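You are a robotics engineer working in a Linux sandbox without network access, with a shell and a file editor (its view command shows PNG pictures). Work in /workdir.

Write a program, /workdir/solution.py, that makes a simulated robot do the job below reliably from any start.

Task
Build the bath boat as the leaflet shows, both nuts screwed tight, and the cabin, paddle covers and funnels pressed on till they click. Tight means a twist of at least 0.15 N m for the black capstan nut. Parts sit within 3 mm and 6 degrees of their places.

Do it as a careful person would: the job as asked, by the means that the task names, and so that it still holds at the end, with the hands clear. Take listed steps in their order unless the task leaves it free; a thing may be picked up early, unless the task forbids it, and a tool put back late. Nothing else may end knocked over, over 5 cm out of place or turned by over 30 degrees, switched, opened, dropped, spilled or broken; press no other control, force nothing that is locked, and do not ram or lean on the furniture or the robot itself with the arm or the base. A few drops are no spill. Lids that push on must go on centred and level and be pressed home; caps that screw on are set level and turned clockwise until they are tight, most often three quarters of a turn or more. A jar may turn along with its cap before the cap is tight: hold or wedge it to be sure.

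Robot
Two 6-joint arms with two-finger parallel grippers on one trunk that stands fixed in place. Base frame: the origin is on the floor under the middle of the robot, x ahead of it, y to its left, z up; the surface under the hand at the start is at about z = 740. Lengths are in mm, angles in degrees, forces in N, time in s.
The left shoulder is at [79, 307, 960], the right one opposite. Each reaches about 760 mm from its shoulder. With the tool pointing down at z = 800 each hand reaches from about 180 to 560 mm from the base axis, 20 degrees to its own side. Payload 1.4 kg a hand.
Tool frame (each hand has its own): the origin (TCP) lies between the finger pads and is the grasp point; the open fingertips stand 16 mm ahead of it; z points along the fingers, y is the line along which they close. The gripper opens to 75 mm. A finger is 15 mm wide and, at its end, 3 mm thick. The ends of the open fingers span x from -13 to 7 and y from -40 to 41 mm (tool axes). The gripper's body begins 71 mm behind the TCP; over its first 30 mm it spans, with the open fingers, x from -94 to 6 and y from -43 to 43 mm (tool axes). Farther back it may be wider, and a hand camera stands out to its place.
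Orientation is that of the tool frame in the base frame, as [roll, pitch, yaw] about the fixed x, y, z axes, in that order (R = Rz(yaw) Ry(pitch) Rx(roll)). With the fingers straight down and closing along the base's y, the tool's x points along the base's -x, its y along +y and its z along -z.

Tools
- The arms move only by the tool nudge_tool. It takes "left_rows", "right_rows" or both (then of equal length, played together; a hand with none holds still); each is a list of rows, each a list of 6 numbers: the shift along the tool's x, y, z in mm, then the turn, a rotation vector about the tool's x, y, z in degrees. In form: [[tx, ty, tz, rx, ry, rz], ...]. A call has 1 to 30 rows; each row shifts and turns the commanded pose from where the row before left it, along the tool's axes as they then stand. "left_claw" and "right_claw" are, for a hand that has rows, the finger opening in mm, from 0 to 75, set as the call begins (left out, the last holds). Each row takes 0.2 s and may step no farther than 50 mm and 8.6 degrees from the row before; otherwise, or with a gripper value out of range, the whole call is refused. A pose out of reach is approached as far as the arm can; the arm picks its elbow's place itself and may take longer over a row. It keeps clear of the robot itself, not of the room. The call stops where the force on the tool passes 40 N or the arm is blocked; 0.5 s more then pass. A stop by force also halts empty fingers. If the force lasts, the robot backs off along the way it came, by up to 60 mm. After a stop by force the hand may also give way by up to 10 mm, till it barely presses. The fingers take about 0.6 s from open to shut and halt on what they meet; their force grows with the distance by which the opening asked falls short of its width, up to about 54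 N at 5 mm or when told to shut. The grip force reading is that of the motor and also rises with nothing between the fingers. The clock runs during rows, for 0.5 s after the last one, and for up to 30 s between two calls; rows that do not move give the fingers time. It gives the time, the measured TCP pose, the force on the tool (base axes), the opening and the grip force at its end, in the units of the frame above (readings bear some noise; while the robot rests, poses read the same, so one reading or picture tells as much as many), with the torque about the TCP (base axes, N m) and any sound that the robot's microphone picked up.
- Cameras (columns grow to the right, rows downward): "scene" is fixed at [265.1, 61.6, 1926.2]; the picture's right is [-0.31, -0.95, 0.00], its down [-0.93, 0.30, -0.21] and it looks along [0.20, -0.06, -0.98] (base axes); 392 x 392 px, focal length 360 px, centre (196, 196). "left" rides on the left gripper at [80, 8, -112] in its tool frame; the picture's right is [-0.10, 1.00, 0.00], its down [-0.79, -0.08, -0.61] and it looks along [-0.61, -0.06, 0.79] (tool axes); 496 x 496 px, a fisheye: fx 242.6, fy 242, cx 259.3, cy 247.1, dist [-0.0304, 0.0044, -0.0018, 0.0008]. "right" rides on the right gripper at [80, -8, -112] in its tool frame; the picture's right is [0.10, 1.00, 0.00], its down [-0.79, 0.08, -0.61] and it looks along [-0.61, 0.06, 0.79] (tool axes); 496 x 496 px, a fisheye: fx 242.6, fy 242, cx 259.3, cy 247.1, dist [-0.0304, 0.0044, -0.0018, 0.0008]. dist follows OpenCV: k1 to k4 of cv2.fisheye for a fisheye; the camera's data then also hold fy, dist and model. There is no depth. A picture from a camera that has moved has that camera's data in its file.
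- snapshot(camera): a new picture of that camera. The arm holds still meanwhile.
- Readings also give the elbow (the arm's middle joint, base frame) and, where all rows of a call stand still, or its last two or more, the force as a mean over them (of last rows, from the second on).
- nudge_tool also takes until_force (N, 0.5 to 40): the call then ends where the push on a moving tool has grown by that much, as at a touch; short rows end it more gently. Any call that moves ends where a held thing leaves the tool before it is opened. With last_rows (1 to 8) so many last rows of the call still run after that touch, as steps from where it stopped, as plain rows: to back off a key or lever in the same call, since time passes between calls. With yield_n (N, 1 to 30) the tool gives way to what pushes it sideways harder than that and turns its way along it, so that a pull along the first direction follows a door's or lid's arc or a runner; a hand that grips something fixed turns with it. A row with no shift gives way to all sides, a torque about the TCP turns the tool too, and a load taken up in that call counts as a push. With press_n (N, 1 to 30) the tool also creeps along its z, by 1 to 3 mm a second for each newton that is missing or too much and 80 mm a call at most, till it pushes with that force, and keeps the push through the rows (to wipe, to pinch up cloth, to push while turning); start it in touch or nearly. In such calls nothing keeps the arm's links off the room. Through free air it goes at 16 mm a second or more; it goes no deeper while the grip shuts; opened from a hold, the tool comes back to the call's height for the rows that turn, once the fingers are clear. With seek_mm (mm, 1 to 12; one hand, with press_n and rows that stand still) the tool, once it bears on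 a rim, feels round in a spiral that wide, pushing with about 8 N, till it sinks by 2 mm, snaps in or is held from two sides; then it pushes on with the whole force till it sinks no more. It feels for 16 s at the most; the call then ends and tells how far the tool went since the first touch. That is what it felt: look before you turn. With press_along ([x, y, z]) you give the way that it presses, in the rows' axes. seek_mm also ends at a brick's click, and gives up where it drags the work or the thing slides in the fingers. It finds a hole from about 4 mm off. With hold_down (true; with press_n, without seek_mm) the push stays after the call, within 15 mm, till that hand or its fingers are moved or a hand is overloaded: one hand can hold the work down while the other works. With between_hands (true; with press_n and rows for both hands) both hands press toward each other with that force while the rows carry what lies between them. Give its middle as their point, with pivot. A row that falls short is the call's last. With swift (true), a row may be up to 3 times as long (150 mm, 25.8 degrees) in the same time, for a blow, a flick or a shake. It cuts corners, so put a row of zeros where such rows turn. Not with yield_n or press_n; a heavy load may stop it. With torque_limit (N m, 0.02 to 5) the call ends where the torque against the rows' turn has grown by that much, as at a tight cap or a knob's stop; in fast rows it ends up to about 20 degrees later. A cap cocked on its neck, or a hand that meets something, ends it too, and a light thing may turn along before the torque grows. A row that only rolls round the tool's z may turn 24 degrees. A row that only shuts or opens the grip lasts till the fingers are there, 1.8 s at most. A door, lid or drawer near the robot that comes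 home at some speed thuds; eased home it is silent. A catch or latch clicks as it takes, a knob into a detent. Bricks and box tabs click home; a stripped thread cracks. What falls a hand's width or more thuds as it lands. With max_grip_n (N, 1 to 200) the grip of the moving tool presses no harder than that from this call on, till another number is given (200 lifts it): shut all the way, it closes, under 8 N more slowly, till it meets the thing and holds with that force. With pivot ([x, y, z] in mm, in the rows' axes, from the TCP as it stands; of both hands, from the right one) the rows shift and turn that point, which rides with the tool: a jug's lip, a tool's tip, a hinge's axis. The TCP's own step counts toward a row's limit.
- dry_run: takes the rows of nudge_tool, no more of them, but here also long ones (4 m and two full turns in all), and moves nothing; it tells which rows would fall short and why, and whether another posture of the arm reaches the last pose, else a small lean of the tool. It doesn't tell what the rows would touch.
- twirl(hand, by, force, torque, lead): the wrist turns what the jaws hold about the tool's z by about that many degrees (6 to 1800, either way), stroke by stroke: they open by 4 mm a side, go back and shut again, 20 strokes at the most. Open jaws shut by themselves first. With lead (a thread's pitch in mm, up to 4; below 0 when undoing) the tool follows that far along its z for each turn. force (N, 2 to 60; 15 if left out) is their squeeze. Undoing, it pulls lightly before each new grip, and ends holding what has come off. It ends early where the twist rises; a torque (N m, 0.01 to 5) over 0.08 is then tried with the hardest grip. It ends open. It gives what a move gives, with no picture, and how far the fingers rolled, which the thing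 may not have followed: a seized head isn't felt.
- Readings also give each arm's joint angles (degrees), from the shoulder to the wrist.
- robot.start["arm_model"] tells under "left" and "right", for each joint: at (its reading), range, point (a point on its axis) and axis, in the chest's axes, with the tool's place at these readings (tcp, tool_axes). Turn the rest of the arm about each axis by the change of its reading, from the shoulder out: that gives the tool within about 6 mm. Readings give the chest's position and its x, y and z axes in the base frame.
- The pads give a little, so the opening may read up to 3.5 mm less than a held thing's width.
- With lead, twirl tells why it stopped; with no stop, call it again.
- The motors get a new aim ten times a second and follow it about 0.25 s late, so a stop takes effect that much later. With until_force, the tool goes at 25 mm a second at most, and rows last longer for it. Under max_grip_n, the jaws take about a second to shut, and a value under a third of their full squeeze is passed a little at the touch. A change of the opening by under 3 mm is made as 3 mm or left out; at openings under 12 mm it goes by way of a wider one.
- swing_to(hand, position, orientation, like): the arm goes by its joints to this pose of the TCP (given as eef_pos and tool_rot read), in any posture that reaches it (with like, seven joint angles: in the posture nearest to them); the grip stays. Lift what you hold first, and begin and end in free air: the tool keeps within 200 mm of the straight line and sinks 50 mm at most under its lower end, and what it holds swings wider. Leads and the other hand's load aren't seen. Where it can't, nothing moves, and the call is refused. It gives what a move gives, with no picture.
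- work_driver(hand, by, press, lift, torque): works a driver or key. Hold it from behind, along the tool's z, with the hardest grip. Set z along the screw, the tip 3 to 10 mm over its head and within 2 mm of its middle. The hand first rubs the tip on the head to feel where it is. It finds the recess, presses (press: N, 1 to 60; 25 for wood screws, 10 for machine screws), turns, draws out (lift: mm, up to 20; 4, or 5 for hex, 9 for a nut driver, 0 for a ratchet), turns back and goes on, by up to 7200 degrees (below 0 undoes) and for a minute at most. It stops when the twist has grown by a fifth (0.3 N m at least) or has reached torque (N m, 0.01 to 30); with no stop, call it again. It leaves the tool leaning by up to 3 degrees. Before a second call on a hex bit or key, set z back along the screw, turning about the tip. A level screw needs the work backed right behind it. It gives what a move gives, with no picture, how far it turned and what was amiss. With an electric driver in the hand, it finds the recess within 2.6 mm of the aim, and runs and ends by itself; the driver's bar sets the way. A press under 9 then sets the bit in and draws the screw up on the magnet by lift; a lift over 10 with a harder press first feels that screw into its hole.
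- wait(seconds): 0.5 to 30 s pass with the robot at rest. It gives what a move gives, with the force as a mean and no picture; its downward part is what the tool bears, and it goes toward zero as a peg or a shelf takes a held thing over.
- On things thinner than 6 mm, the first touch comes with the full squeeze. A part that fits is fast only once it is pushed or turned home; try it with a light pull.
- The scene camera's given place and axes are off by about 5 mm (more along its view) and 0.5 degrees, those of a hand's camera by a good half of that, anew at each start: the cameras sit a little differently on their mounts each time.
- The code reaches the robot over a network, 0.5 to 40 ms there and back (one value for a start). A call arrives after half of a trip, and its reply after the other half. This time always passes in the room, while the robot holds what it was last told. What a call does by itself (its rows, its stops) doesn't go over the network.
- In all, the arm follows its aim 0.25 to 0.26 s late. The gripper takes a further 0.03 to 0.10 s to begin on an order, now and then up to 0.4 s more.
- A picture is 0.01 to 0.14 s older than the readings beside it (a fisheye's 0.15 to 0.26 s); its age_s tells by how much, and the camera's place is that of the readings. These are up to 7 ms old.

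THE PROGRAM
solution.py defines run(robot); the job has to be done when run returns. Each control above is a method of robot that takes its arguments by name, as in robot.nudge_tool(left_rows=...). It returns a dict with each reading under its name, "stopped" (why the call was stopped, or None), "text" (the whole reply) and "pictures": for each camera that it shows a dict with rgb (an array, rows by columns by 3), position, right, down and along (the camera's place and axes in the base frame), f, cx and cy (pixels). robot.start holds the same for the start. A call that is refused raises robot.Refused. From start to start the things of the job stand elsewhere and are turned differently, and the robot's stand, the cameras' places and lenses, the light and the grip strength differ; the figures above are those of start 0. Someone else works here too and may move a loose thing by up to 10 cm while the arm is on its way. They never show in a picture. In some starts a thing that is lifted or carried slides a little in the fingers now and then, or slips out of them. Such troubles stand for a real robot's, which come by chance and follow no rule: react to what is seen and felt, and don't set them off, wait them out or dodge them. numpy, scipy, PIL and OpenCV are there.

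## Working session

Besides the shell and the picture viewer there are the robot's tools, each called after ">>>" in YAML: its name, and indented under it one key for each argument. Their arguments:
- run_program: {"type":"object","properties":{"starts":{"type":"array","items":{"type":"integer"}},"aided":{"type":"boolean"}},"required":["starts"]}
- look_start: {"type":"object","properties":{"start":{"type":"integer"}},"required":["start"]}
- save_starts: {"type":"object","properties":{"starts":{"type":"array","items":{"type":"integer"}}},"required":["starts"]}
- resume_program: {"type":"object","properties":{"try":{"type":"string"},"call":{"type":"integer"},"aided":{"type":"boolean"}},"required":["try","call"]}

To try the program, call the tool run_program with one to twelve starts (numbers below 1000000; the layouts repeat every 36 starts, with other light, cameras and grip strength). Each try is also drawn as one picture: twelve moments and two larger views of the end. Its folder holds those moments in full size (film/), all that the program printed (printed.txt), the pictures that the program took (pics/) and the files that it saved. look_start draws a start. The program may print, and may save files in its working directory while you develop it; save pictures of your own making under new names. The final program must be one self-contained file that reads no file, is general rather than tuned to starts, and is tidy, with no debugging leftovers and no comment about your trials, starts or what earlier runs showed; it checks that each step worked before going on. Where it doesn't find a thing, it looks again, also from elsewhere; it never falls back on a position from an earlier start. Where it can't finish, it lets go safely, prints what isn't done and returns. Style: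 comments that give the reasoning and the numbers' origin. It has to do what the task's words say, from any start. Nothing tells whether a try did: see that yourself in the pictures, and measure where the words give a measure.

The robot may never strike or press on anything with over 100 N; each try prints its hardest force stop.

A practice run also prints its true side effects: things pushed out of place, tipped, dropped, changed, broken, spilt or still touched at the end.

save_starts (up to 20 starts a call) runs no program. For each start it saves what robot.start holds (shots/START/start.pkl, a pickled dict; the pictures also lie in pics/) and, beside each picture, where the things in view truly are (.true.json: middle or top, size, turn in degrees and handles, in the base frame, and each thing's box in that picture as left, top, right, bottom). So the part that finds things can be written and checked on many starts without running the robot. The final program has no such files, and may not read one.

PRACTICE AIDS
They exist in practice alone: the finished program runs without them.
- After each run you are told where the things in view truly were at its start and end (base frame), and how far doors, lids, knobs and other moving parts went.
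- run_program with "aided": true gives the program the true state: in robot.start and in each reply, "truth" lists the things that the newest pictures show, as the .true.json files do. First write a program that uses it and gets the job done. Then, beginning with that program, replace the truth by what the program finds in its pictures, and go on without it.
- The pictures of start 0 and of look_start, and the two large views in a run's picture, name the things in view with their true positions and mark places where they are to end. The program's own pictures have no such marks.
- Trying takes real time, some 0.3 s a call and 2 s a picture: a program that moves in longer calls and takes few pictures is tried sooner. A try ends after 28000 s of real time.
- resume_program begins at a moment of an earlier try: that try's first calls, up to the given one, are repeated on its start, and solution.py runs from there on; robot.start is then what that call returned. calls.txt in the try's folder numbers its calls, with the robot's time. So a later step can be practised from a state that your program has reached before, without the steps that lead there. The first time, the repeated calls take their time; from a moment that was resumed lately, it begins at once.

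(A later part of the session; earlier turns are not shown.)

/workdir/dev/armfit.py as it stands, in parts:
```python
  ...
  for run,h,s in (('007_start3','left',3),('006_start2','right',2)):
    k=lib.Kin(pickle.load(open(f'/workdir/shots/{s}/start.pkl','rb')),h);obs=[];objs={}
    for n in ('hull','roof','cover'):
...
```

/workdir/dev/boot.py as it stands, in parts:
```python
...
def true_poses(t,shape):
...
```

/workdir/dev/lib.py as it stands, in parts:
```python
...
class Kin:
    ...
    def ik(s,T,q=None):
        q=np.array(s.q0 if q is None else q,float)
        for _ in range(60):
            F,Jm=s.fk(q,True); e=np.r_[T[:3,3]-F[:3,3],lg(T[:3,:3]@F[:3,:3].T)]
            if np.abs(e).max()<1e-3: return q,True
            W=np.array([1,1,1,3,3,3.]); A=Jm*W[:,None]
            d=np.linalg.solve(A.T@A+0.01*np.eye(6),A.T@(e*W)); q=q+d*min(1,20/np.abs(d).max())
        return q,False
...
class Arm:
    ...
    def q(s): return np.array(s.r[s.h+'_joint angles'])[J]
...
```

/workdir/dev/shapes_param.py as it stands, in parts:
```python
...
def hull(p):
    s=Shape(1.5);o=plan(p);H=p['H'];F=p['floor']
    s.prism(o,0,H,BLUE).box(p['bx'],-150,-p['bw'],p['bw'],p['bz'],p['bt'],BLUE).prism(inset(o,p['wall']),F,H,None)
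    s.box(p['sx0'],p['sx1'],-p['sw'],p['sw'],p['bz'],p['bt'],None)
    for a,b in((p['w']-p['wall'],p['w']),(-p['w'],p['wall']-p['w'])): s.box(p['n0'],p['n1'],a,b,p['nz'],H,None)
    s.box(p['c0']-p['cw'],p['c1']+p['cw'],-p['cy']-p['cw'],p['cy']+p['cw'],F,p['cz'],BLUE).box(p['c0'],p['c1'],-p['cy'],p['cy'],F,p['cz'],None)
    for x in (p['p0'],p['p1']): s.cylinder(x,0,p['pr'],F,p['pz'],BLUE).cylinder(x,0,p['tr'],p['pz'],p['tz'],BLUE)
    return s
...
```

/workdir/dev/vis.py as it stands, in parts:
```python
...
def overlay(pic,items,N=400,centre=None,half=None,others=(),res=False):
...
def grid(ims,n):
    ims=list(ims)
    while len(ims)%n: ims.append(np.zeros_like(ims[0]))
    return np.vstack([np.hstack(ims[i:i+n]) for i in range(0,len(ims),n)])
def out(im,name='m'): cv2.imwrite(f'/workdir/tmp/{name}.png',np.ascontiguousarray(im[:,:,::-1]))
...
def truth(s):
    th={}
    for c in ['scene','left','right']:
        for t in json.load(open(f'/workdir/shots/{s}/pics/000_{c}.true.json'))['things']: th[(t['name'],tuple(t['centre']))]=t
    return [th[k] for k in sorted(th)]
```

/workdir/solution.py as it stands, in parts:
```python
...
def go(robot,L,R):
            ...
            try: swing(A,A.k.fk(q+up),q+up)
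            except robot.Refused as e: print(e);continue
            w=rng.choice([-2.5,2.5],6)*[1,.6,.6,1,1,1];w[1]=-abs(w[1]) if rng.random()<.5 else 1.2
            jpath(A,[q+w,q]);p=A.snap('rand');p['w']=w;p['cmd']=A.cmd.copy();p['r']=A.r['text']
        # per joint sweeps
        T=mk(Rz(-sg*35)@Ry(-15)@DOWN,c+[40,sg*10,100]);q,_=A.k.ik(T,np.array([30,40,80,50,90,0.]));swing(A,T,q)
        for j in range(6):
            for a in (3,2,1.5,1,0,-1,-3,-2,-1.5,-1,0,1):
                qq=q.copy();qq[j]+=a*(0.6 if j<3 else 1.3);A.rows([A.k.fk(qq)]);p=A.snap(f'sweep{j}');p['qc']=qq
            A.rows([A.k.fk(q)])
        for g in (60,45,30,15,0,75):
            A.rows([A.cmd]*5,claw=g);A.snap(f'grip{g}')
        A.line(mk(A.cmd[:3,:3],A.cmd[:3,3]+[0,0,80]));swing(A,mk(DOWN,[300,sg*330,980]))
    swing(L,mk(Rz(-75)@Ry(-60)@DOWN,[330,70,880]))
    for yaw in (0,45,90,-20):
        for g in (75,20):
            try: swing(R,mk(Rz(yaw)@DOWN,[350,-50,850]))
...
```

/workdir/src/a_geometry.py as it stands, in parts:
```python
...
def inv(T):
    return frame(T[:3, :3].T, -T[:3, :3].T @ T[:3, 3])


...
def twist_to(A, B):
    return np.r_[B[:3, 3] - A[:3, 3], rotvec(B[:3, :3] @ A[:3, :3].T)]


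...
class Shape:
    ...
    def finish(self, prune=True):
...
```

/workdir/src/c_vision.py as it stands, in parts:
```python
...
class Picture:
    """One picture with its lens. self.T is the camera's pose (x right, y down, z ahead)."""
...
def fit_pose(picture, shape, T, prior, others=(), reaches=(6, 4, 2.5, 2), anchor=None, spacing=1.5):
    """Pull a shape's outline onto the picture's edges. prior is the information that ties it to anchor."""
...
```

View /workdir/start0/pics/000_scene.png

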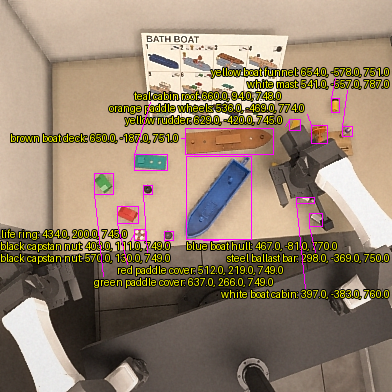

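```bash
cd /workdir/dev; export OMP_NUM_THREADS=1 OPENBLAS_NUM_THREADS=1; cat boot.py; cat > cal1.py <<'E'
from vis import *
import shapes_param as sp, lib, boot
data,PAR=pickle.load(open('/workdir/tmp/meas.pkl','rb'));del data
pickle.dump(PAR,open('/workdir/tmp/par.pkl','wb'))
shape=sp.hull(PAR['hull']).finish()
res={}
for s in (2,10):
    t=[t for t in truth(s) if t['name'].endswith('hull')][0];print(t)
    Ws=boot.true_poses(t,shape)
    for h in ('left','right'):
        log,pics=pickle.load(open(f'/workdir/runs/009_start{s}/{h}.pkl','rb'));R=[];t0=time.time()
        for p in pics:
            if p['tag'].startswith('finger'): continue
            pic=Picture(p);best=None
            for W in Ws:
                T=inv(pic.T)@W
                f=fit_pose(pic,shape,T,np.diag([.002]*3+[.05]*3),reaches=(32,20,12,7,4,2.5,2))
                f=fit_pose(pic,shape,f.T,np.diag([.002]*3+[.05]*3),reaches=(4,2.5,2))
                if best is None or f.score>best.score: best=f;Wb=W
            R.append(dict({k:v for k,v in p.items() if k!='rgb'},fit=best.T,info=best.information,score=best.score,W=Wb,C=pic.T))
        print(s,h,len(R),time.time()-t0,np.array([r['score'] for r in R]))
        res[s,h]=R
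pickle.dump(res,open('/workdir/tmp/cal1.pkl','wb'))
E
python cal1.py
```

```text
from vis import *
import shapes_param as sp
def key(t):
    n=t['name'].split()[-1]
    return n
def true_poses(t,shape):
    c=np.array(t['centre']);n=key(t);Z=turn(z=t['yaw'])
    if n=='wheels': return [frame(Z,c)]
    if t['tilt']==0: Rs=[Z]
    elif n=='funnel': Rs=[turn(z=a)@turn(y=90) for a in range(0,360,20)]
    elif n=='cabin': Rs=[Z@turn(x=a) for a in(90,-90)]
    elif n=='rudder': Rs=[Z@turn(x=a) for a in(82,-82)]
    if n=='cover': Rs=[Z,Z@turn(z=180)]
    if n=='mast': return [frame(Z,c-[0,0,39.5])]
    return [frame(R,c)@shift(*-shape.middle) for R in Rs]
if __name__=='__main__':
  data={}
  for run,h,s in (('006_start2','right',2),('007_start3','left',3)):
    log,pics=pickle.load(open(f'/workdir/runs/{run}/{h}.pkl','rb'))
    for i,p in enumerate(pics):
        pic=Picture(p)
        for t in truth(s):
            n=key(t)
            if n=='deck' and s==2: t['centre']=[492,73,751]
            if not (p['tag']==f"{n}{int(t['centre'][0])}" or (n in('hull','deck') and p['tag'].startswith(n))): continue
            kw=dict(col=RED) if t['name'].startswith('red') else {}
            shape=getattr(sp,n)(sp.PAR[n],**kw).finish()
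            best=[]
            for W in true_poses(t,shape):
                sc,T=slide_match(pic,shape,inv(pic.T)@W,30)
                best.append((sc,T))
            best.sort(key=lambda x:-x[0]);fs=[]
            for sc,T in best[:3]:
                fs.append(fit_pose(pic,shape,T,np.diag([.02]*3+[.1]*3),reaches=(10,8,6,4,3,2.5)))
            f=max(fs,key=lambda f:f.score)
            data.setdefault(n,[]).append(dict(p=p,T=f.T,score=f.score,kw=kw,run=run,i=i,t=t))
  pickle.dump(data,open('/workdir/tmp/boot.pkl','wb'))
  for n,d in data.items(): print(n,np.array([x['score'] for x in d]))
{'name': 'blue boat hull', 'centre': [298.0, 32.0, 770.0], 'size': [334.0, 74.0, 60.0], 'yaw': 83.0, 'tilt': 0, 'foot_top_z': [740.0, 800.0], 'box': [241, 105, 446, 195]}
2 left 114 37.46674680709839 [0.71 0.65 0.58 0.79 0.36 0.79 0.76 0.83 0.83 0.84 0.65 0.52 0.76 0.88 0.89 0.81 0.68 0.72 0.78 0.87 0.91 0.74 0.55 0.91 0.6  0.79 0.87 0.86 0.71 0.8  0.88
 0.81 0.8  0.84 0.62 0.83 0.7  0.69 0.7  0.69 0.7  0.72 0.76 0.77 0.76 0.66 0.68 0.68 0.69 0.7  0.71 0.7  0.69 0.7  0.71 0.67 0.68 0.68 0.7  0.68 0.7  0.65
 0.65 0.7  0.69 0.72 0.76 0.76 0.64 0.73 0.72 0.69 0.71 0.64 0.65 0.67 0.68 0.66 0.77 0.76 0.65 0.73 0.66 0.69 0.67 0.72 0.68 0.71 0.68 0.7  0.69 0.68 0.68
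 0.69 0.68 0.68 0.7  0.7  0.69 0.69 0.71 0.68 0.77 0.75 0.66 0.67 0.68 0.68 0.71 0.68 0.68 0.68 0.68 0.71]
2 right 114 31.584303379058838 [0.75 0.83 0.85 0.78 0.83 0.78 0.69 0.79 0.63 0.72 0.74 0.82 0.64 0.53 0.81 0.79 0.78 0.79 0.87 0.88 0.54 0.78 0.66 0.76 0.85 0.86 0.52 0.84 0.75 0.6  0.81
 0.63 0.85 0.62 0.62 0.8  0.79 0.8  0.8  0.81 0.86 0.88 0.87 0.87 0.87 0.9  0.89 0.88 0.87 0.88 0.88 0.88 0.88 0.89 0.9  0.9  0.9  0.89 0.9  0.89 0.86 0.86
 0.86 0.86 0.88 0.9  0.92 0.92 0.91 0.91 0.9  0.89 0.83 0.84 0.84 0.84 0.87 0.9  0.93 0.93 0.93 0.92 0.9  0.87 0.9  0.9  0.89 0.9  0.88 0.88 0.87 0.87 0.87
 0.88 0.89 0.89 0.84 0.85 0.85 0.87 0.9  0.9  0.88 0.9  0.91 0.9  0.9  0.89 0.89 0.89 0.89 0.89 0.89 0.89]
{'name': 'blue boat hull', 'centre': [358.0, -65.0, 770.0], 'size': [334.0, 74.0, 60.0], 'yaw': -88.0, 'tilt': 0, 'foot_top_z': [740.0, 800.0], 'box': [296, 141, 464, 218]}
10 left 114 34.40961694717407 [0.76 0.65 0.45 0.89 0.58 0.74 0.71 0.84 0.58 0.72 0.75 0.74 0.48 0.79 0.83 0.68 0.64 0.82 0.67 0.84 0.84 0.54 0.69 0.77 0.77 0.84 0.73 0.71 0.71 0.85 0.68
 0.7  0.75 0.73 0.87 0.88 0.76 0.76 0.78 0.8  0.84 0.87 0.86 0.86 0.87 0.89 0.88 0.86 0.85 0.85 0.86 0.86 0.86 0.86 0.86 0.85 0.85 0.85 0.86 0.85 0.82 0.82
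 0.82 0.83 0.85 0.87 0.9  0.9  0.89 0.89 0.86 0.86 0.77 0.8  0.81 0.82 0.85 0.87 0.92 0.92 0.92 0.91 0.86 0.83 0.88 0.88 0.88 0.87 0.86 0.85 0.83 0.83 0.84
 0.84 0.86 0.86 0.8  0.81 0.83 0.83 0.85 0.88 0.9  0.9  0.89 0.89 0.87 0.84 0.86 0.86 0.86 0.86 0.86 0.86]
10 right 114 43.94362473487854 [0.88 0.47 0.84 0.87 0.8  0.86 0.87 0.75 0.57 0.66 0.84 0.85 0.7  0.43 0.76 0.86 0.87 0.75 0.76 0.66 0.86 0.79 0.74 0.88 0.7  0.83 0.78 0.7  0.74 0.84 0.67
 0.87 0.74 0.85 0.76 0.76 0.72 0.72 0.72 0.74 0.76 0.78 0.8  0.8  0.8  0.8  0.79 0.77 0.75 0.75 0.75 0.75 0.75 0.76 0.77 0.77 0.77 0.78 0.78 0.75 0.71 0.7
 0.7  0.71 0.74 0.73 0.8  0.81 0.8  0.8  0.77 0.75 0.67 0.67 0.68 0.69 0.73 0.78 0.84 0.83 0.81 0.81 0.77 0.73 0.75 0.76 0.76 0.77 0.75 0.75 0.73 0.74 0.74
 0.75 0.76 0.76 0.71 0.71 0.72 0.73 0.75 0.77 0.81 0.81 0.8  0.79 0.77 0.75 0.76 0.76 0.76 0.76 0.77 0.75]
```

```bash
cd /workdir/dev; export OMP_NUM_THREADS=1 OPENBLAS_NUM_THREADS=1; cat > cal2.py <<'E'
from vis import *
import lib
import matplotlib; matplotlib.use('Agg'); import matplotlib.pyplot as plt
res=pickle.load(open('/workdir/tmp/cal1.pkl','rb'))
fig,ax=plt.subplots(8,6,figsize=(18,18))
for r,((s,h),R) in enumerate(res.items()):
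    k=lib.Kin(pickle.load(open(f'/workdir/shots/{s}/start.pkl','rb')),h)
    for j in range(6):
        S=[x for x in R if x['tag']==f'sweep{j}']
        qc=np.array([x['qc'] for x in S]);q=np.array([x['q'] for x in S])
        qr=np.array([k.ik(x['T'],x['q'])[0] for x in S])
        M=inv(S[0]['T'])@S[0]['C']
        qv=np.array([k.ik(x['W']@inv(x['fit'])@inv(M),x['q'])[0] for x in S])
        ax[2*r,j].plot(qc[:,j]-qc[4,j],qr[:,j]-qc[:,j],'o-');ax[2*r,j].plot(qc[:,j]-qc[4,j],q[:,j]-qc[:,j],'x-');ax[2*r,j].set_title(f'{s}{h} j{j} read-cmd')
        ax[2*r+1,j].plot(qr[:,j]-qc[4,j],qv[:,j]-qr[:,j],'ro-');ax[2*r+1,j].set_title('visual-read')
plt.tight_layout();plt.savefig('/workdir/tmp/m.png',dpi=80)
E
python cal2.py
```

```text
Traceback (most recent call last):
  File "/workdir/dev/cal2.py", line 3, in <module>
    import matplotlib; matplotlib.use('Agg'); import matplotlib.pyplot as plt
    ^^^^^^^^^^^^^^^^^
ModuleNotFoundError: No module named 'matplotlib'
```

```bash
cd /workdir/dev; export OMP_NUM_THREADS=1 OPENBLAS_NUM_THREADS=1; cat > cal2.py <<'E'
from vis import *
import lib
res=pickle.load(open('/workdir/tmp/cal1.pkl','rb'))
for r,((s,h),R) in enumerate(res.items()):
    if r not in (1,2): continue
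    k=lib.Kin(pickle.load(open(f'/workdir/shots/{s}/start.pkl','rb')),h)
    for j in range(6):
        S=[x for x in R if x['tag']==f'sweep{j}']
        qc=np.array([x['qc'] for x in S]);q=np.array([x['q'] for x in S])
        qr=np.array([k.ik(x['T'],x['q'])[0] for x in S])
        M=inv(S[0]['T'])@S[0]['C']
        qv=np.array([k.ik(x['W']@inv(x['fit'])@inv(M),x['q'])[0] for x in S])
        print(s,h,j,'q',qc[4].round(0));print('  cmd     ',qc[:,j]-qc[4,j]);print('  read-cmd',qr[:,j]-qc[:,j]);print('  vis-read',qv[:,j]-qr[:,j], 'other rms',(qr-qc).std(0))
E
python cal2.py
```

```text
2 right 0 q [49. 33. 86. 46. 94. 14.]
  cmd      [ 1.8  1.2  0.9  0.6  0.  -0.6 -1.8 -1.2 -0.9 -0.6  0.   0.6]
  read-cmd [-0.36  0.02  0.24  0.34  0.28  0.26  0.23 -0.13 -0.32 -0.34 -0.36 -0.37]
  vis-read [-2.83 -2.52 -2.48 -2.31 -1.88 -1.49 -0.97 -1.21 -1.32 -1.32 -1.63 -1.95] other rms [0.29 0.05 0.09 0.07 0.02 0.04]
2 right 1 q [49. 33. 86. 46. 94. 14.]
  cmd      [ 1.8  1.2  0.9  0.6  0.  -0.6 -1.8 -1.2 -0.9 -0.6  0.   0.6]
  read-cmd [-0.78 -0.18  0.14  0.38  0.95  1.27  0.91  0.38  0.04 -0.23 -0.72 -0.72]
  vis-read [-0.43 -0.46 -0.67 -0.6  -0.68 -0.74 -0.73 -0.78 -0.83 -0.75 -0.81 -0.86] other rms [0.06 0.66 0.12 0.19 0.09 0.02]
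2 right 2 q [49. 33. 86. 46. 94. 14.]
  cmd      [ 1.8  1.2  0.9  0.6  0.  -0.6 -1.8 -1.2 -0.9 -0.6  0.   0.6]
  read-cmd [-0.53  0.13  0.46  0.62  0.57  0.54  0.78  0.26 -0.07 -0.23  0.01 -0.37]
  vis-read [0.52 0.34 0.32 0.53 1.04 1.67 2.51 2.42 2.49 2.34 1.69 1.35] other rms [0.06 0.02 0.41 0.08 0.05 0.03]
2 right 3 q [49. 33. 86. 46. 94. 14.]
  cmd      [ 3.9   2.6   1.95  1.3   0.   -1.3  -3.9  -2.6  -1.95 -1.3   0.    1.3 ]
  read-cmd [-0.67  0.22  0.54  0.91  0.87  0.75  0.88 -0.12 -0.39 -0.17 -0.79 -0.52]
  vis-read [ 2.16  2.02  1.8   1.79  1.21  0.35 -0.76 -0.62 -0.39 -0.07  0.21  0.97] other rms [0.07 0.02 0.04 0.62 0.05 0.08]
2 right 4 q [49. 33. 86. 46. 94. 14.]
  cmd      [ 3.9   2.6   1.95  1.3   0.   -1.3  -3.9  -2.6  -1.95 -1.3   0.    1.3 ]
  read-cmd [-0.82  0.4   0.43  0.57  0.48  0.84  0.69 -0.49 -0.4  -0.44 -0.39 -0.76]
  vis-read [-2.02 -1.97 -1.95 -1.99 -2.27 -2.28 -2.77 -2.81 -2.83 -2.71 -2.51 -2.29] other rms [0.05 0.04 0.07 0.17 0.58 0.03]
2 right 5 q [49. 33. 86. 46. 94. 14.]
  cmd      [ 3.9   2.6   1.95  1.3   0.   -1.3  -3.9  -2.6  -1.95 -1.3   0.    1.3 ]
  read-cmd [-0.4   0.64  0.67  0.73  0.41  0.56  0.31 -0.32 -0.25 -0.29 -0.49 -0.38]
  vis-read [4.1  4.2  4.34 4.28 4.42 4.54 4.62 4.59 4.47 4.42 4.48 4.27] other rms [0.05 0.04 0.09 0.08 0.04 0.47]
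10 left 0 q [46. 49. 59. 57. 93. 11.]
  cmd      [ 1.8  1.2  0.9  0.6  0.  -0.6 -1.8 -1.2 -0.9 -0.6  0.   0.6]
  read-cmd [-0.25  0.11  0.24  0.23  0.21  0.24  0.32 -0.06 -0.27 -0.22 -0.17 -0.14]
  vis-read [-1.28 -1.1  -0.94 -0.69 -0.37 -0.13  0.23  0.02 -0.07 -0.05 -0.35 -0.63] other rms [0.21 0.03 0.1  0.08 0.05 0.05]
10 left 1 q [46. 49. 59. 57. 93. 11.]
  cmd      [ 1.8  1.2  0.9  0.6  0.  -0.6 -1.8 -1.2 -0.9 -0.6  0.   0.6]
  read-cmd [-0.73 -0.22  0.14  0.32  0.91  0.85  1.36  0.48  0.19 -0.21 -0.64 -0.88]
  vis-read [2.44 2.52 2.23 2.31 2.26 2.58 2.31 2.43 2.55 2.63 2.36 2.22] other rms [0.04 0.67 0.31 0.18 0.06 0.04]
10 left 2 q [46. 49. 59. 57. 93. 11.]
  cmd      [ 1.8  1.2  0.9  0.6  0.  -0.6 -1.8 -1.2 -0.9 -0.6  0.   0.6]
  read-cmd [-0.29  0.55  0.63  0.77  0.39  0.44  0.57 -0.13 -0.1   0.08 -0.12 -0.33]
  vis-read [-4.81 -4.89 -4.59 -4.35 -3.15 -2.43 -0.84 -0.75 -1.18 -1.8  -2.4  -2.77] other rms [0.02 0.05 0.38 0.12 0.05 0.03]
10 left 3 q [46. 49. 59. 57. 93. 11.]
  cmd      [ 3.9   2.6   1.95  1.3   0.   -1.3  -3.9  -2.6  -1.95 -1.3   0.    1.3 ]
  read-cmd [-0.26  0.49  0.93  0.56  0.18  0.65  0.69 -0.26 -0.75 -0.73 -0.64 -1.06]
  vis-read [6.15 5.2  4.74 4.   2.9  2.24 0.17 0.31 0.33 0.97 2.76 3.39] other rms [0.04 0.05 0.33 0.65 0.04 0.04]
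10 left 4 q [46. 49. 59. 57. 93. 11.]
  cmd      [ 3.9   2.6   1.95  1.3   0.   -1.3  -3.9  -2.6  -1.95 -1.3   0.    1.3 ]
  read-cmd [-0.43  0.56  0.68  0.42  0.7   0.79  0.63 -0.49 -0.59 -0.54 -0.89 -0.68]
  vis-read [ 0.6   0.76  0.65  0.6   0.5   0.38 -0.16 -0.25 -0.16 -0.15  0.05  0.26] other rms [0.04 0.04 0.08 0.1  0.63 0.04]
10 left 5 q [46. 49. 59. 57. 93. 11.]
  cmd      [ 3.9   2.6   1.95  1.3   0.   -1.3  -3.9  -2.6  -1.95 -1.3   0.    1.3 ]
  read-cmd [-0.16  0.4   0.41  0.5   0.56  0.22  0.63 -0.31 -0.47 -0.31 -0.22 -0.16]
  vis-read [0.09 0.23 0.24 0.23 0.29 0.35 0.4  0.41 0.35 0.29 0.24 0.23] other rms [0.04 0.04 0.08 0.07 0.04 0.38]
```

```bash
cd /workdir/dev; export OMP_NUM_THREADS=1 OPENBLAS_NUM_THREADS=1; cat > cal2.py <<'E'
from vis import *
import lib
res=pickle.load(open('/workdir/tmp/cal1.pkl','rb'))
for r,((s,h),R) in enumerate(res.items()):
    if r not in (2,): continue
    k=lib.Kin(pickle.load(open(f'/workdir/shots/{s}/start.pkl','rb')),h)
    for j in (0,2,3,4):
        S=[x for x in R if x['tag']==f'sweep{j}']
        M=inv(S[0]['T'])@S[0]['C']
        print(s,h,j)
        for x in S:
            V=x['W']@inv(x['fit']);qr=k.ik(x['T'],x['q'])[0]
            print(qr-S[4]['qc'],'|',twist_to(x['C'],V),'|',k.ik(V@inv(M),x['q'])[0]-qr, np.sqrt(np.diag(np.linalg.inv(x['info'])))[3:])
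E
python cal2.py
```

```text
10 left 0
[ 1.55 -0.61  0.23  0.28 -0.48  0.05] | [10.95 -0.81  1.97  1.72  3.41  0.85] | [-1.28  5.85 -9.7   7.42 -1.4  -0.12] [0.13 0.1  0.09]
[ 1.31 -0.62  0.29  0.23 -0.46  0.11] | [ 9.77 -1.68  1.96  1.63  3.54  0.55] | [-1.1   5.93 -9.91  7.59 -1.55 -0.2 ] [0.13 0.1  0.09]
[ 1.14 -0.61  0.35  0.17 -0.48  0.03] | [ 8.74 -1.78  1.32  1.65  3.26  0.55] | [-0.94  5.58 -9.28  7.16 -1.29 -0.06] [0.12 0.1  0.09]
[ 0.83 -0.63  0.37  0.16 -0.48  0.03] | [ 6.85 -1.94  0.59  1.69  2.71  0.59] | [-0.69  4.8  -7.8   6.09 -0.79  0.1 ] [0.12 0.09 0.09]
[ 0.21 -0.58  0.27  0.22 -0.46  0.1 ] | [ 3.77 -0.83 -0.98  1.45  1.66  0.46] | [-0.37  2.98 -4.4   3.67 -0.1   0.11] [0.12 0.08 0.08]
[-0.36 -0.61  0.41  0.13 -0.36  0.13] | [ 1.09 -0.26 -2.03  1.34  0.82  0.43] | [-0.13  1.74 -2.21  2.04  0.37  0.17] [0.11 0.07 0.08]
[-1.48 -0.66  0.5   0.09 -0.36  0.11] | [-2.16  0.18 -3.37  1.2  -0.19  0.38] | [0.23 0.33 0.31 0.15 1.12 0.32] [0.18 0.08 0.1 ]
[-1.26 -0.64  0.44  0.12 -0.38  0.04] | [-1.14  1.33 -3.89  1.23 -0.22  0.64] | [0.02 0.28 0.41 0.08 1.15 0.41] [0.18 0.08 0.1 ]
[-1.17 -0.59  0.2   0.2  -0.44  0.12] | [-0.75  1.74 -3.57  1.19 -0.27  0.68] | [-0.07  0.16  0.65 -0.1   1.22  0.32] [0.18 0.08 0.1 ]
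[-0.82 -0.56  0.14  0.24 -0.38 -0.03] | [-0.55  1.9  -3.64  1.21 -0.22  0.68] | [-0.05  0.19  0.6  -0.07  1.12  0.33] [0.1  0.07 0.07]
[-0.17 -0.67  0.38  0.   -0.44  0.02] | [ 2.04  1.49 -2.68  1.31  0.59  0.73] | [-0.35  1.44 -1.66  1.65  0.62  0.26] [0.1  0.07 0.08]
[ 0.46 -0.61  0.2   0.02 -0.39  0.13] | [ 4.38  0.9  -1.66  1.42  1.37  0.76] | [-0.63  2.58 -3.67  3.14  0.05  0.1 ] [0.11 0.08 0.08]
10 left 2
[ 0.15 -0.27  1.51 -0.17 -0.3   0.1 ] | [ 4.73 -0.73 -0.76  1.53  1.92  0.6 ] | [-0.53  3.26 -4.81  3.98 -0.31  0.14] [0.11 0.08 0.08]
[ 0.12 -0.34  1.75 -0.45 -0.28  0.07] | [ 4.57 -0.86 -0.66  1.56  1.94  0.57] | [-0.51  3.31 -4.89  4.08 -0.35  0.16] [0.11 0.08 0.08]
[ 0.1  -0.22  1.53 -0.25 -0.31  0.05] | [ 4.39 -0.83 -0.73  1.55  1.91  0.56] | [-0.48  3.15 -4.59  3.83 -0.3   0.18] [0.11 0.08 0.08]
[ 0.11 -0.34  1.37 -0.37 -0.3   0.14] | [ 3.63 -0.93 -1.03  1.55  1.69  0.55] | [-0.42  3.02 -4.35  3.68 -0.13  0.13] [0.11 0.08 0.08]
[ 0.11 -0.18  0.39 -0.06 -0.31  0.11] | [ 2.74 -0.71 -1.78  1.47  1.33  0.53] | [-0.32  2.37 -3.15  2.74  0.08  0.18] [0.11 0.08 0.08]
[ 0.1  -0.26 -0.16 -0.14 -0.27  0.06] | [ 1.74 -0.39 -2.19  1.45  0.93  0.52] | [-0.18  1.94 -2.43  2.22  0.32  0.28] [0.11 0.07 0.08]
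[ 0.12 -0.28 -1.23 -0.17 -0.22  0.13] | [ 0.36  0.18 -3.22  1.33  0.42  0.47] | [-0.04  1.09 -0.84  1.07  0.64  0.25] [0.11 0.07 0.08]
[ 0.14 -0.22 -1.33 -0.03 -0.26  0.05] | [ 0.56  0.37 -3.08  1.28  0.43  0.51] | [-0.06  1.03 -0.75  0.97  0.68  0.32] [0.11 0.07 0.08]
[ 0.12 -0.27 -1.   -0.08 -0.18  0.13] | [ 0.52 -0.01 -2.75  1.33  0.58  0.47] | [-0.07  1.27 -1.18  1.28  0.52  0.22] [0.11 0.07 0.08]
[ 0.15 -0.29 -0.52 -0.15 -0.18  0.1 ] | [ 1.23 -0.1  -2.51  1.39  0.78  0.5 ] | [-0.17  1.64 -1.8   1.7   0.39  0.26] [0.11 0.07 0.08]
[ 0.16 -0.25 -0.12 -0.06 -0.18  0.14] | [ 2.22 -0.31 -2.2   1.39  1.01  0.54] | [-0.27  1.94 -2.4   2.13  0.21  0.19] [0.11 0.08 0.08]
[ 0.11 -0.22  0.27 -0.1  -0.27  0.1 ] | [ 2.4  -0.25 -1.77  1.4   1.19  0.54] | [-0.28  2.14 -2.77  2.44  0.15  0.2 ] [0.11 0.08 0.08]
10 left 3
[ 0.14 -0.21 -0.    3.64 -0.18  0.09] | [ 8.02 -1.7   1.19  1.63  2.87  0.63] | [-0.83  4.93 -7.93  6.15 -0.96 -0.04] [0.13 0.1  0.09]
[ 0.12 -0.27 -0.19  3.09 -0.12  0.05] | [ 6.2  -1.31  0.02  1.56  2.35  0.6 ] | [-0.68  4.25 -6.63  5.2  -0.65  0.08] [0.13 0.1  0.09]
[ 0.09 -0.08 -0.38  2.88 -0.17  0.1 ] | [ 5.8  -1.29 -0.01  1.57  2.21  0.57] | [-0.6   3.86 -5.96  4.74 -0.51  0.06] [0.12 0.09 0.08]
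[ 0.04 -0.2  -0.17  1.86 -0.2   0.02] | [ 3.98 -1.08 -0.88  1.55  1.75  0.57] | [-0.4   3.28 -4.9   4.   -0.12  0.26] [0.12 0.09 0.08]
[ 0.07 -0.18  0.26  0.18 -0.24  0.08] | [ 2.88 -0.41 -2.03  1.49  1.28  0.5 ] | [-0.28  2.47 -3.36  2.9   0.22  0.25] [0.11 0.08 0.08]
[ 0.08 -0.23  0.34 -0.65 -0.15  0.15] | [ 1.43 -0.26 -2.45  1.4   0.98  0.48] | [-0.2   1.98 -2.47  2.24  0.34  0.21] [0.11 0.07 0.08]
[ 0.09 -0.24  0.36 -3.21 -0.13  0.1 ] | [-1.86  0.6  -3.91  1.3  -0.2   0.45] | [0.21 0.39 0.32 0.17 1.18 0.37] [0.1  0.06 0.07]
[ 0.11 -0.22  0.32 -2.86 -0.08  0.14] | [-1.52  0.41 -3.75  1.26 -0.08  0.44] | [0.14 0.52 0.1  0.31 1.03 0.32] [0.1  0.07 0.07]
[ 0.09 -0.17  0.39 -2.7  -0.15  0.14] | [-1.25  0.33 -3.69  1.28 -0.02  0.44] | [0.11 0.59 0.05 0.33 1.   0.3 ] [0.1  0.06 0.07]
[ 0.1  -0.24  0.4  -2.03 -0.19  0.09] | [-0.07  0.36 -3.28  1.3   0.31  0.47] | [ 0.01  1.07 -0.82  0.97  0.86  0.34] [0.1  0.07 0.07]
[ 0.18 -0.23  0.74 -0.64 -0.16  0.07] | [ 2.81 -0.02 -1.99  1.46  1.14  0.62] | [-0.34  2.32 -3.14  2.76  0.25  0.29] [0.11 0.07 0.08]
[ 0.14 -0.13  0.67  0.24 -0.14  0.08] | [ 3.78 -0.48 -1.66  1.48  1.64  0.57] | [-0.46  2.86 -4.07  3.39 -0.12  0.2 ] [0.11 0.08 0.08]
10 left 4
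[ 0.06 -0.23  0.52 -0.22  3.47  0.08] | [ 0.22  0.23 -3.17  1.27  0.5   0.45] | [-0.05  1.15 -0.93  1.07  0.6   0.27] [0.1  0.07 0.07]
[ 0.09 -0.2   0.43 -0.11  3.16  0.11] | [ 0.56  0.3  -2.82  1.42  0.39  0.49] | [-0.08  1.15 -0.88  0.99  0.76  0.24] [0.1  0.07 0.07]
[ 0.1  -0.24  0.47 -0.12  2.63  0.02] | [ 0.84  0.52 -2.79  1.4   0.48  0.5 ] | [-0.13  1.29 -1.1   1.13  0.65  0.21] [0.1  0.07 0.07]
[ 0.07 -0.15  0.34 -0.06  1.72  0.08] | [ 1.15 -0.01 -2.71  1.45  0.64  0.51] | [-0.15  1.46 -1.46  1.42  0.6   0.21] [0.11 0.07 0.07]
[ 0.14 -0.09  0.19  0.03  0.7   0.04] | [ 2.08  0.15 -2.05  1.52  0.88  0.58] | [-0.27  1.77 -1.98  1.83  0.5   0.24] [0.1  0.07 0.08]
[ 0.17 -0.18  0.39 -0.1  -0.51  0.07] | [ 3.16  0.11 -2.01  1.6   1.08  0.63] | [-0.37  2.2  -2.78  2.41  0.38  0.18] [0.11 0.08 0.08]
[ 0.13 -0.18  0.38 -0.12 -3.27  0.05] | [ 4.83 -0.52 -1.    1.67  1.78  0.62] | [-0.57  3.18 -4.53  3.72 -0.16  0.11] [0.11 0.08 0.08]
[ 0.05 -0.19  0.36 -0.06 -3.09 -0.03] | [ 4.61 -1.03 -0.98  1.58  1.85  0.58] | [-0.46  3.18 -4.55  3.68 -0.25  0.2 ] [0.11 0.08 0.08]
[ 0.11 -0.19  0.34 -0.04 -2.54  0.13] | [ 4.11 -0.8  -1.04  1.5   1.72  0.57] | [-0.47  2.97 -4.18  3.41 -0.16  0.15] [0.11 0.08 0.08]
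[ 0.12 -0.22  0.43 -0.16 -1.84  0.03] | [ 3.71 -0.47 -1.55  1.46  1.58  0.55] | [-0.44  2.77 -3.83  3.21 -0.15  0.2 ] [0.11 0.08 0.08]
[ 0.05 -0.21  0.49 -0.36 -0.89  0.05] | [ 2.8  -0.48 -1.86  1.41  1.35  0.51] | [-0.31  2.34 -3.02  2.58  0.05  0.18] [0.11 0.08 0.08]
[ 0.09 -0.22  0.36 -0.22  0.62 -0.01] | [ 1.68 -0.16 -2.38  1.33  0.98  0.51] | [-0.24  1.81 -2.07  1.87  0.26  0.26] [0.11 0.07 0.08]
```

```bash
cd /workdir/dev; export OMP_NUM_THREADS=1 OPENBLAS_NUM_THREADS=1; cat > cal3.py <<'E'
from vis import *
import shapes_param as sp
res=pickle.load(open('/workdir/tmp/cal1.pkl','rb'));PAR=pickle.load(open('/workdir/tmp/par.pkl','rb'));shape=sp.hull(PAR['hull']).finish()
log,pics=pickle.load(open(f'/workdir/runs/009_start10/left.pkl','rb'))
R=res[10,'left'];ims=[]
for i in (36,42):
    ims.append(overlay(Picture(pics[i]),[(shape,R[i]['fit'])],N=900,centre=(248,200),half=250))
out(grid(ims,2))
E
python cal3.py
```

```text
(no output)
```

View /workdir/tmp/m.png

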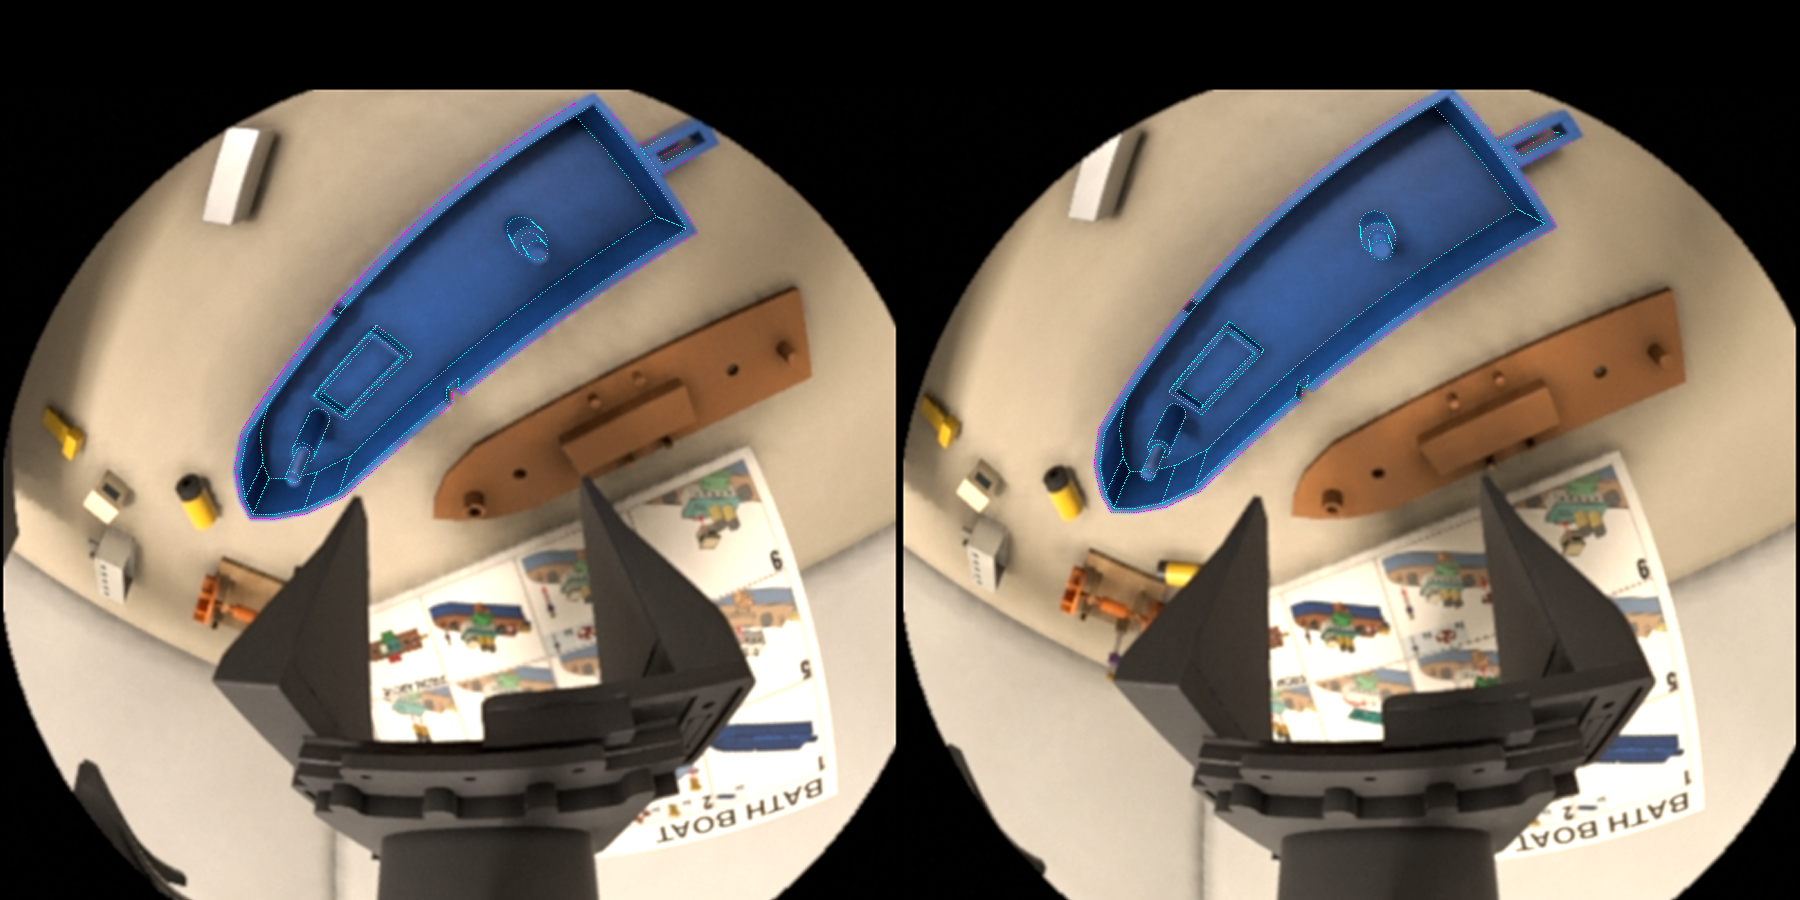

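```bash
cd /workdir/dev; export OMP_NUM_THREADS=1 OPENBLAS_NUM_THREADS=1; cat > cal3.py <<'E'
from vis import *
import shapes_param as sp
res=pickle.load(open('/workdir/tmp/cal1.pkl','rb'));PAR=pickle.load(open('/workdir/tmp/par.pkl','rb'));shape=sp.hull(PAR['hull']).finish()
log,pics=pickle.load(open(f'/workdir/runs/009_start10/left.pkl','rb'))
R=res[10,'left'];ims=[]
for i in (36,42):
  for c in ((300,65),(190,160)):
    ims.append(overlay(Picture(pics[i]),[(shape,R[i]['fit'])],N=700,centre=c,half=75))
out(grid(ims,2))
E
python cal3.py
```

```text
(no output)
```

View /workdir/tmp/m.png

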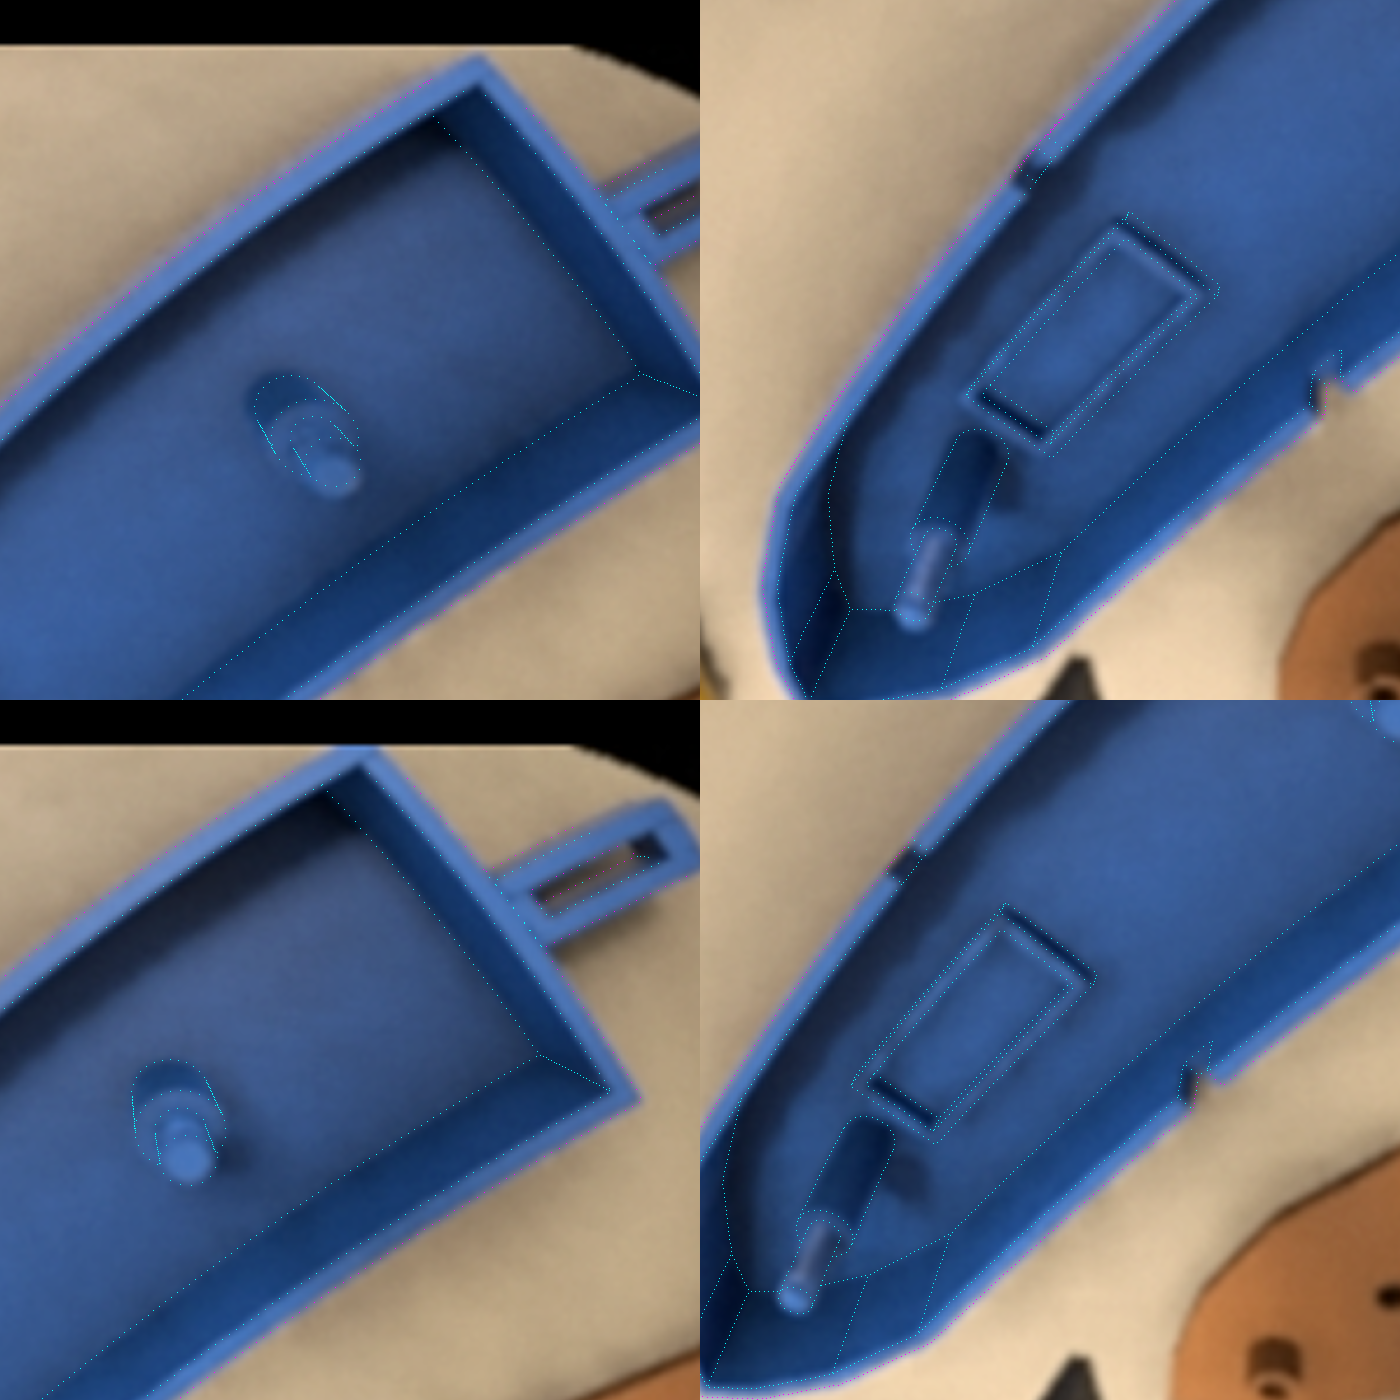

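```bash
cd /workdir/dev; export OMP_NUM_THREADS=1 OPENBLAS_NUM_THREADS=1; cat > cal3.py <<'E'
from vis import *
import shapes_param as sp, lib
res=pickle.load(open('/workdir/tmp/cal1.pkl','rb'));PAR=pickle.load(open('/workdir/tmp/par.pkl','rb'));shape=sp.hull(PAR['hull']).finish()
ims=[]
c=[]
for (s,h),R in res.items():
    for i,x in enumerate(R[:36]):
        e=inv(x['fit'])[:3,3];c.append((s,h,i,e))
sel=sorted(c,key=lambda x:-(-x[3][0]-150)/x[3][2])[:2]+sorted(c,key=lambda x:-(x[3][0]-150)/x[3][2])[:2]+sorted(c,key=lambda x:-abs(x[3][1])/x[3][2])[:2]
for s,h,i,e in sel:
    log,pics=pickle.load(open(f'/workdir/runs/009_start{s}/{h}.pkl','rb'));print(s,h,i,e)
    ims.append(overlay(Picture(pics[i]),[(shape,res[s,h][i]['fit'])],N=650))
out(grid(ims,3))
E
python cal3.py
```

```text
10 left 5 [-232.03    0.81  169.84]
10 left 2 [-238.3    37.94  238.87]
2 left 3 [211.23 -38.88 199.83]
10 right 1 [163.59  70.64 273.36]
2 right 2 [ -77.9  -177.21  214.03]
2 left 0 [ 128.97 -136.39  199.69]
```

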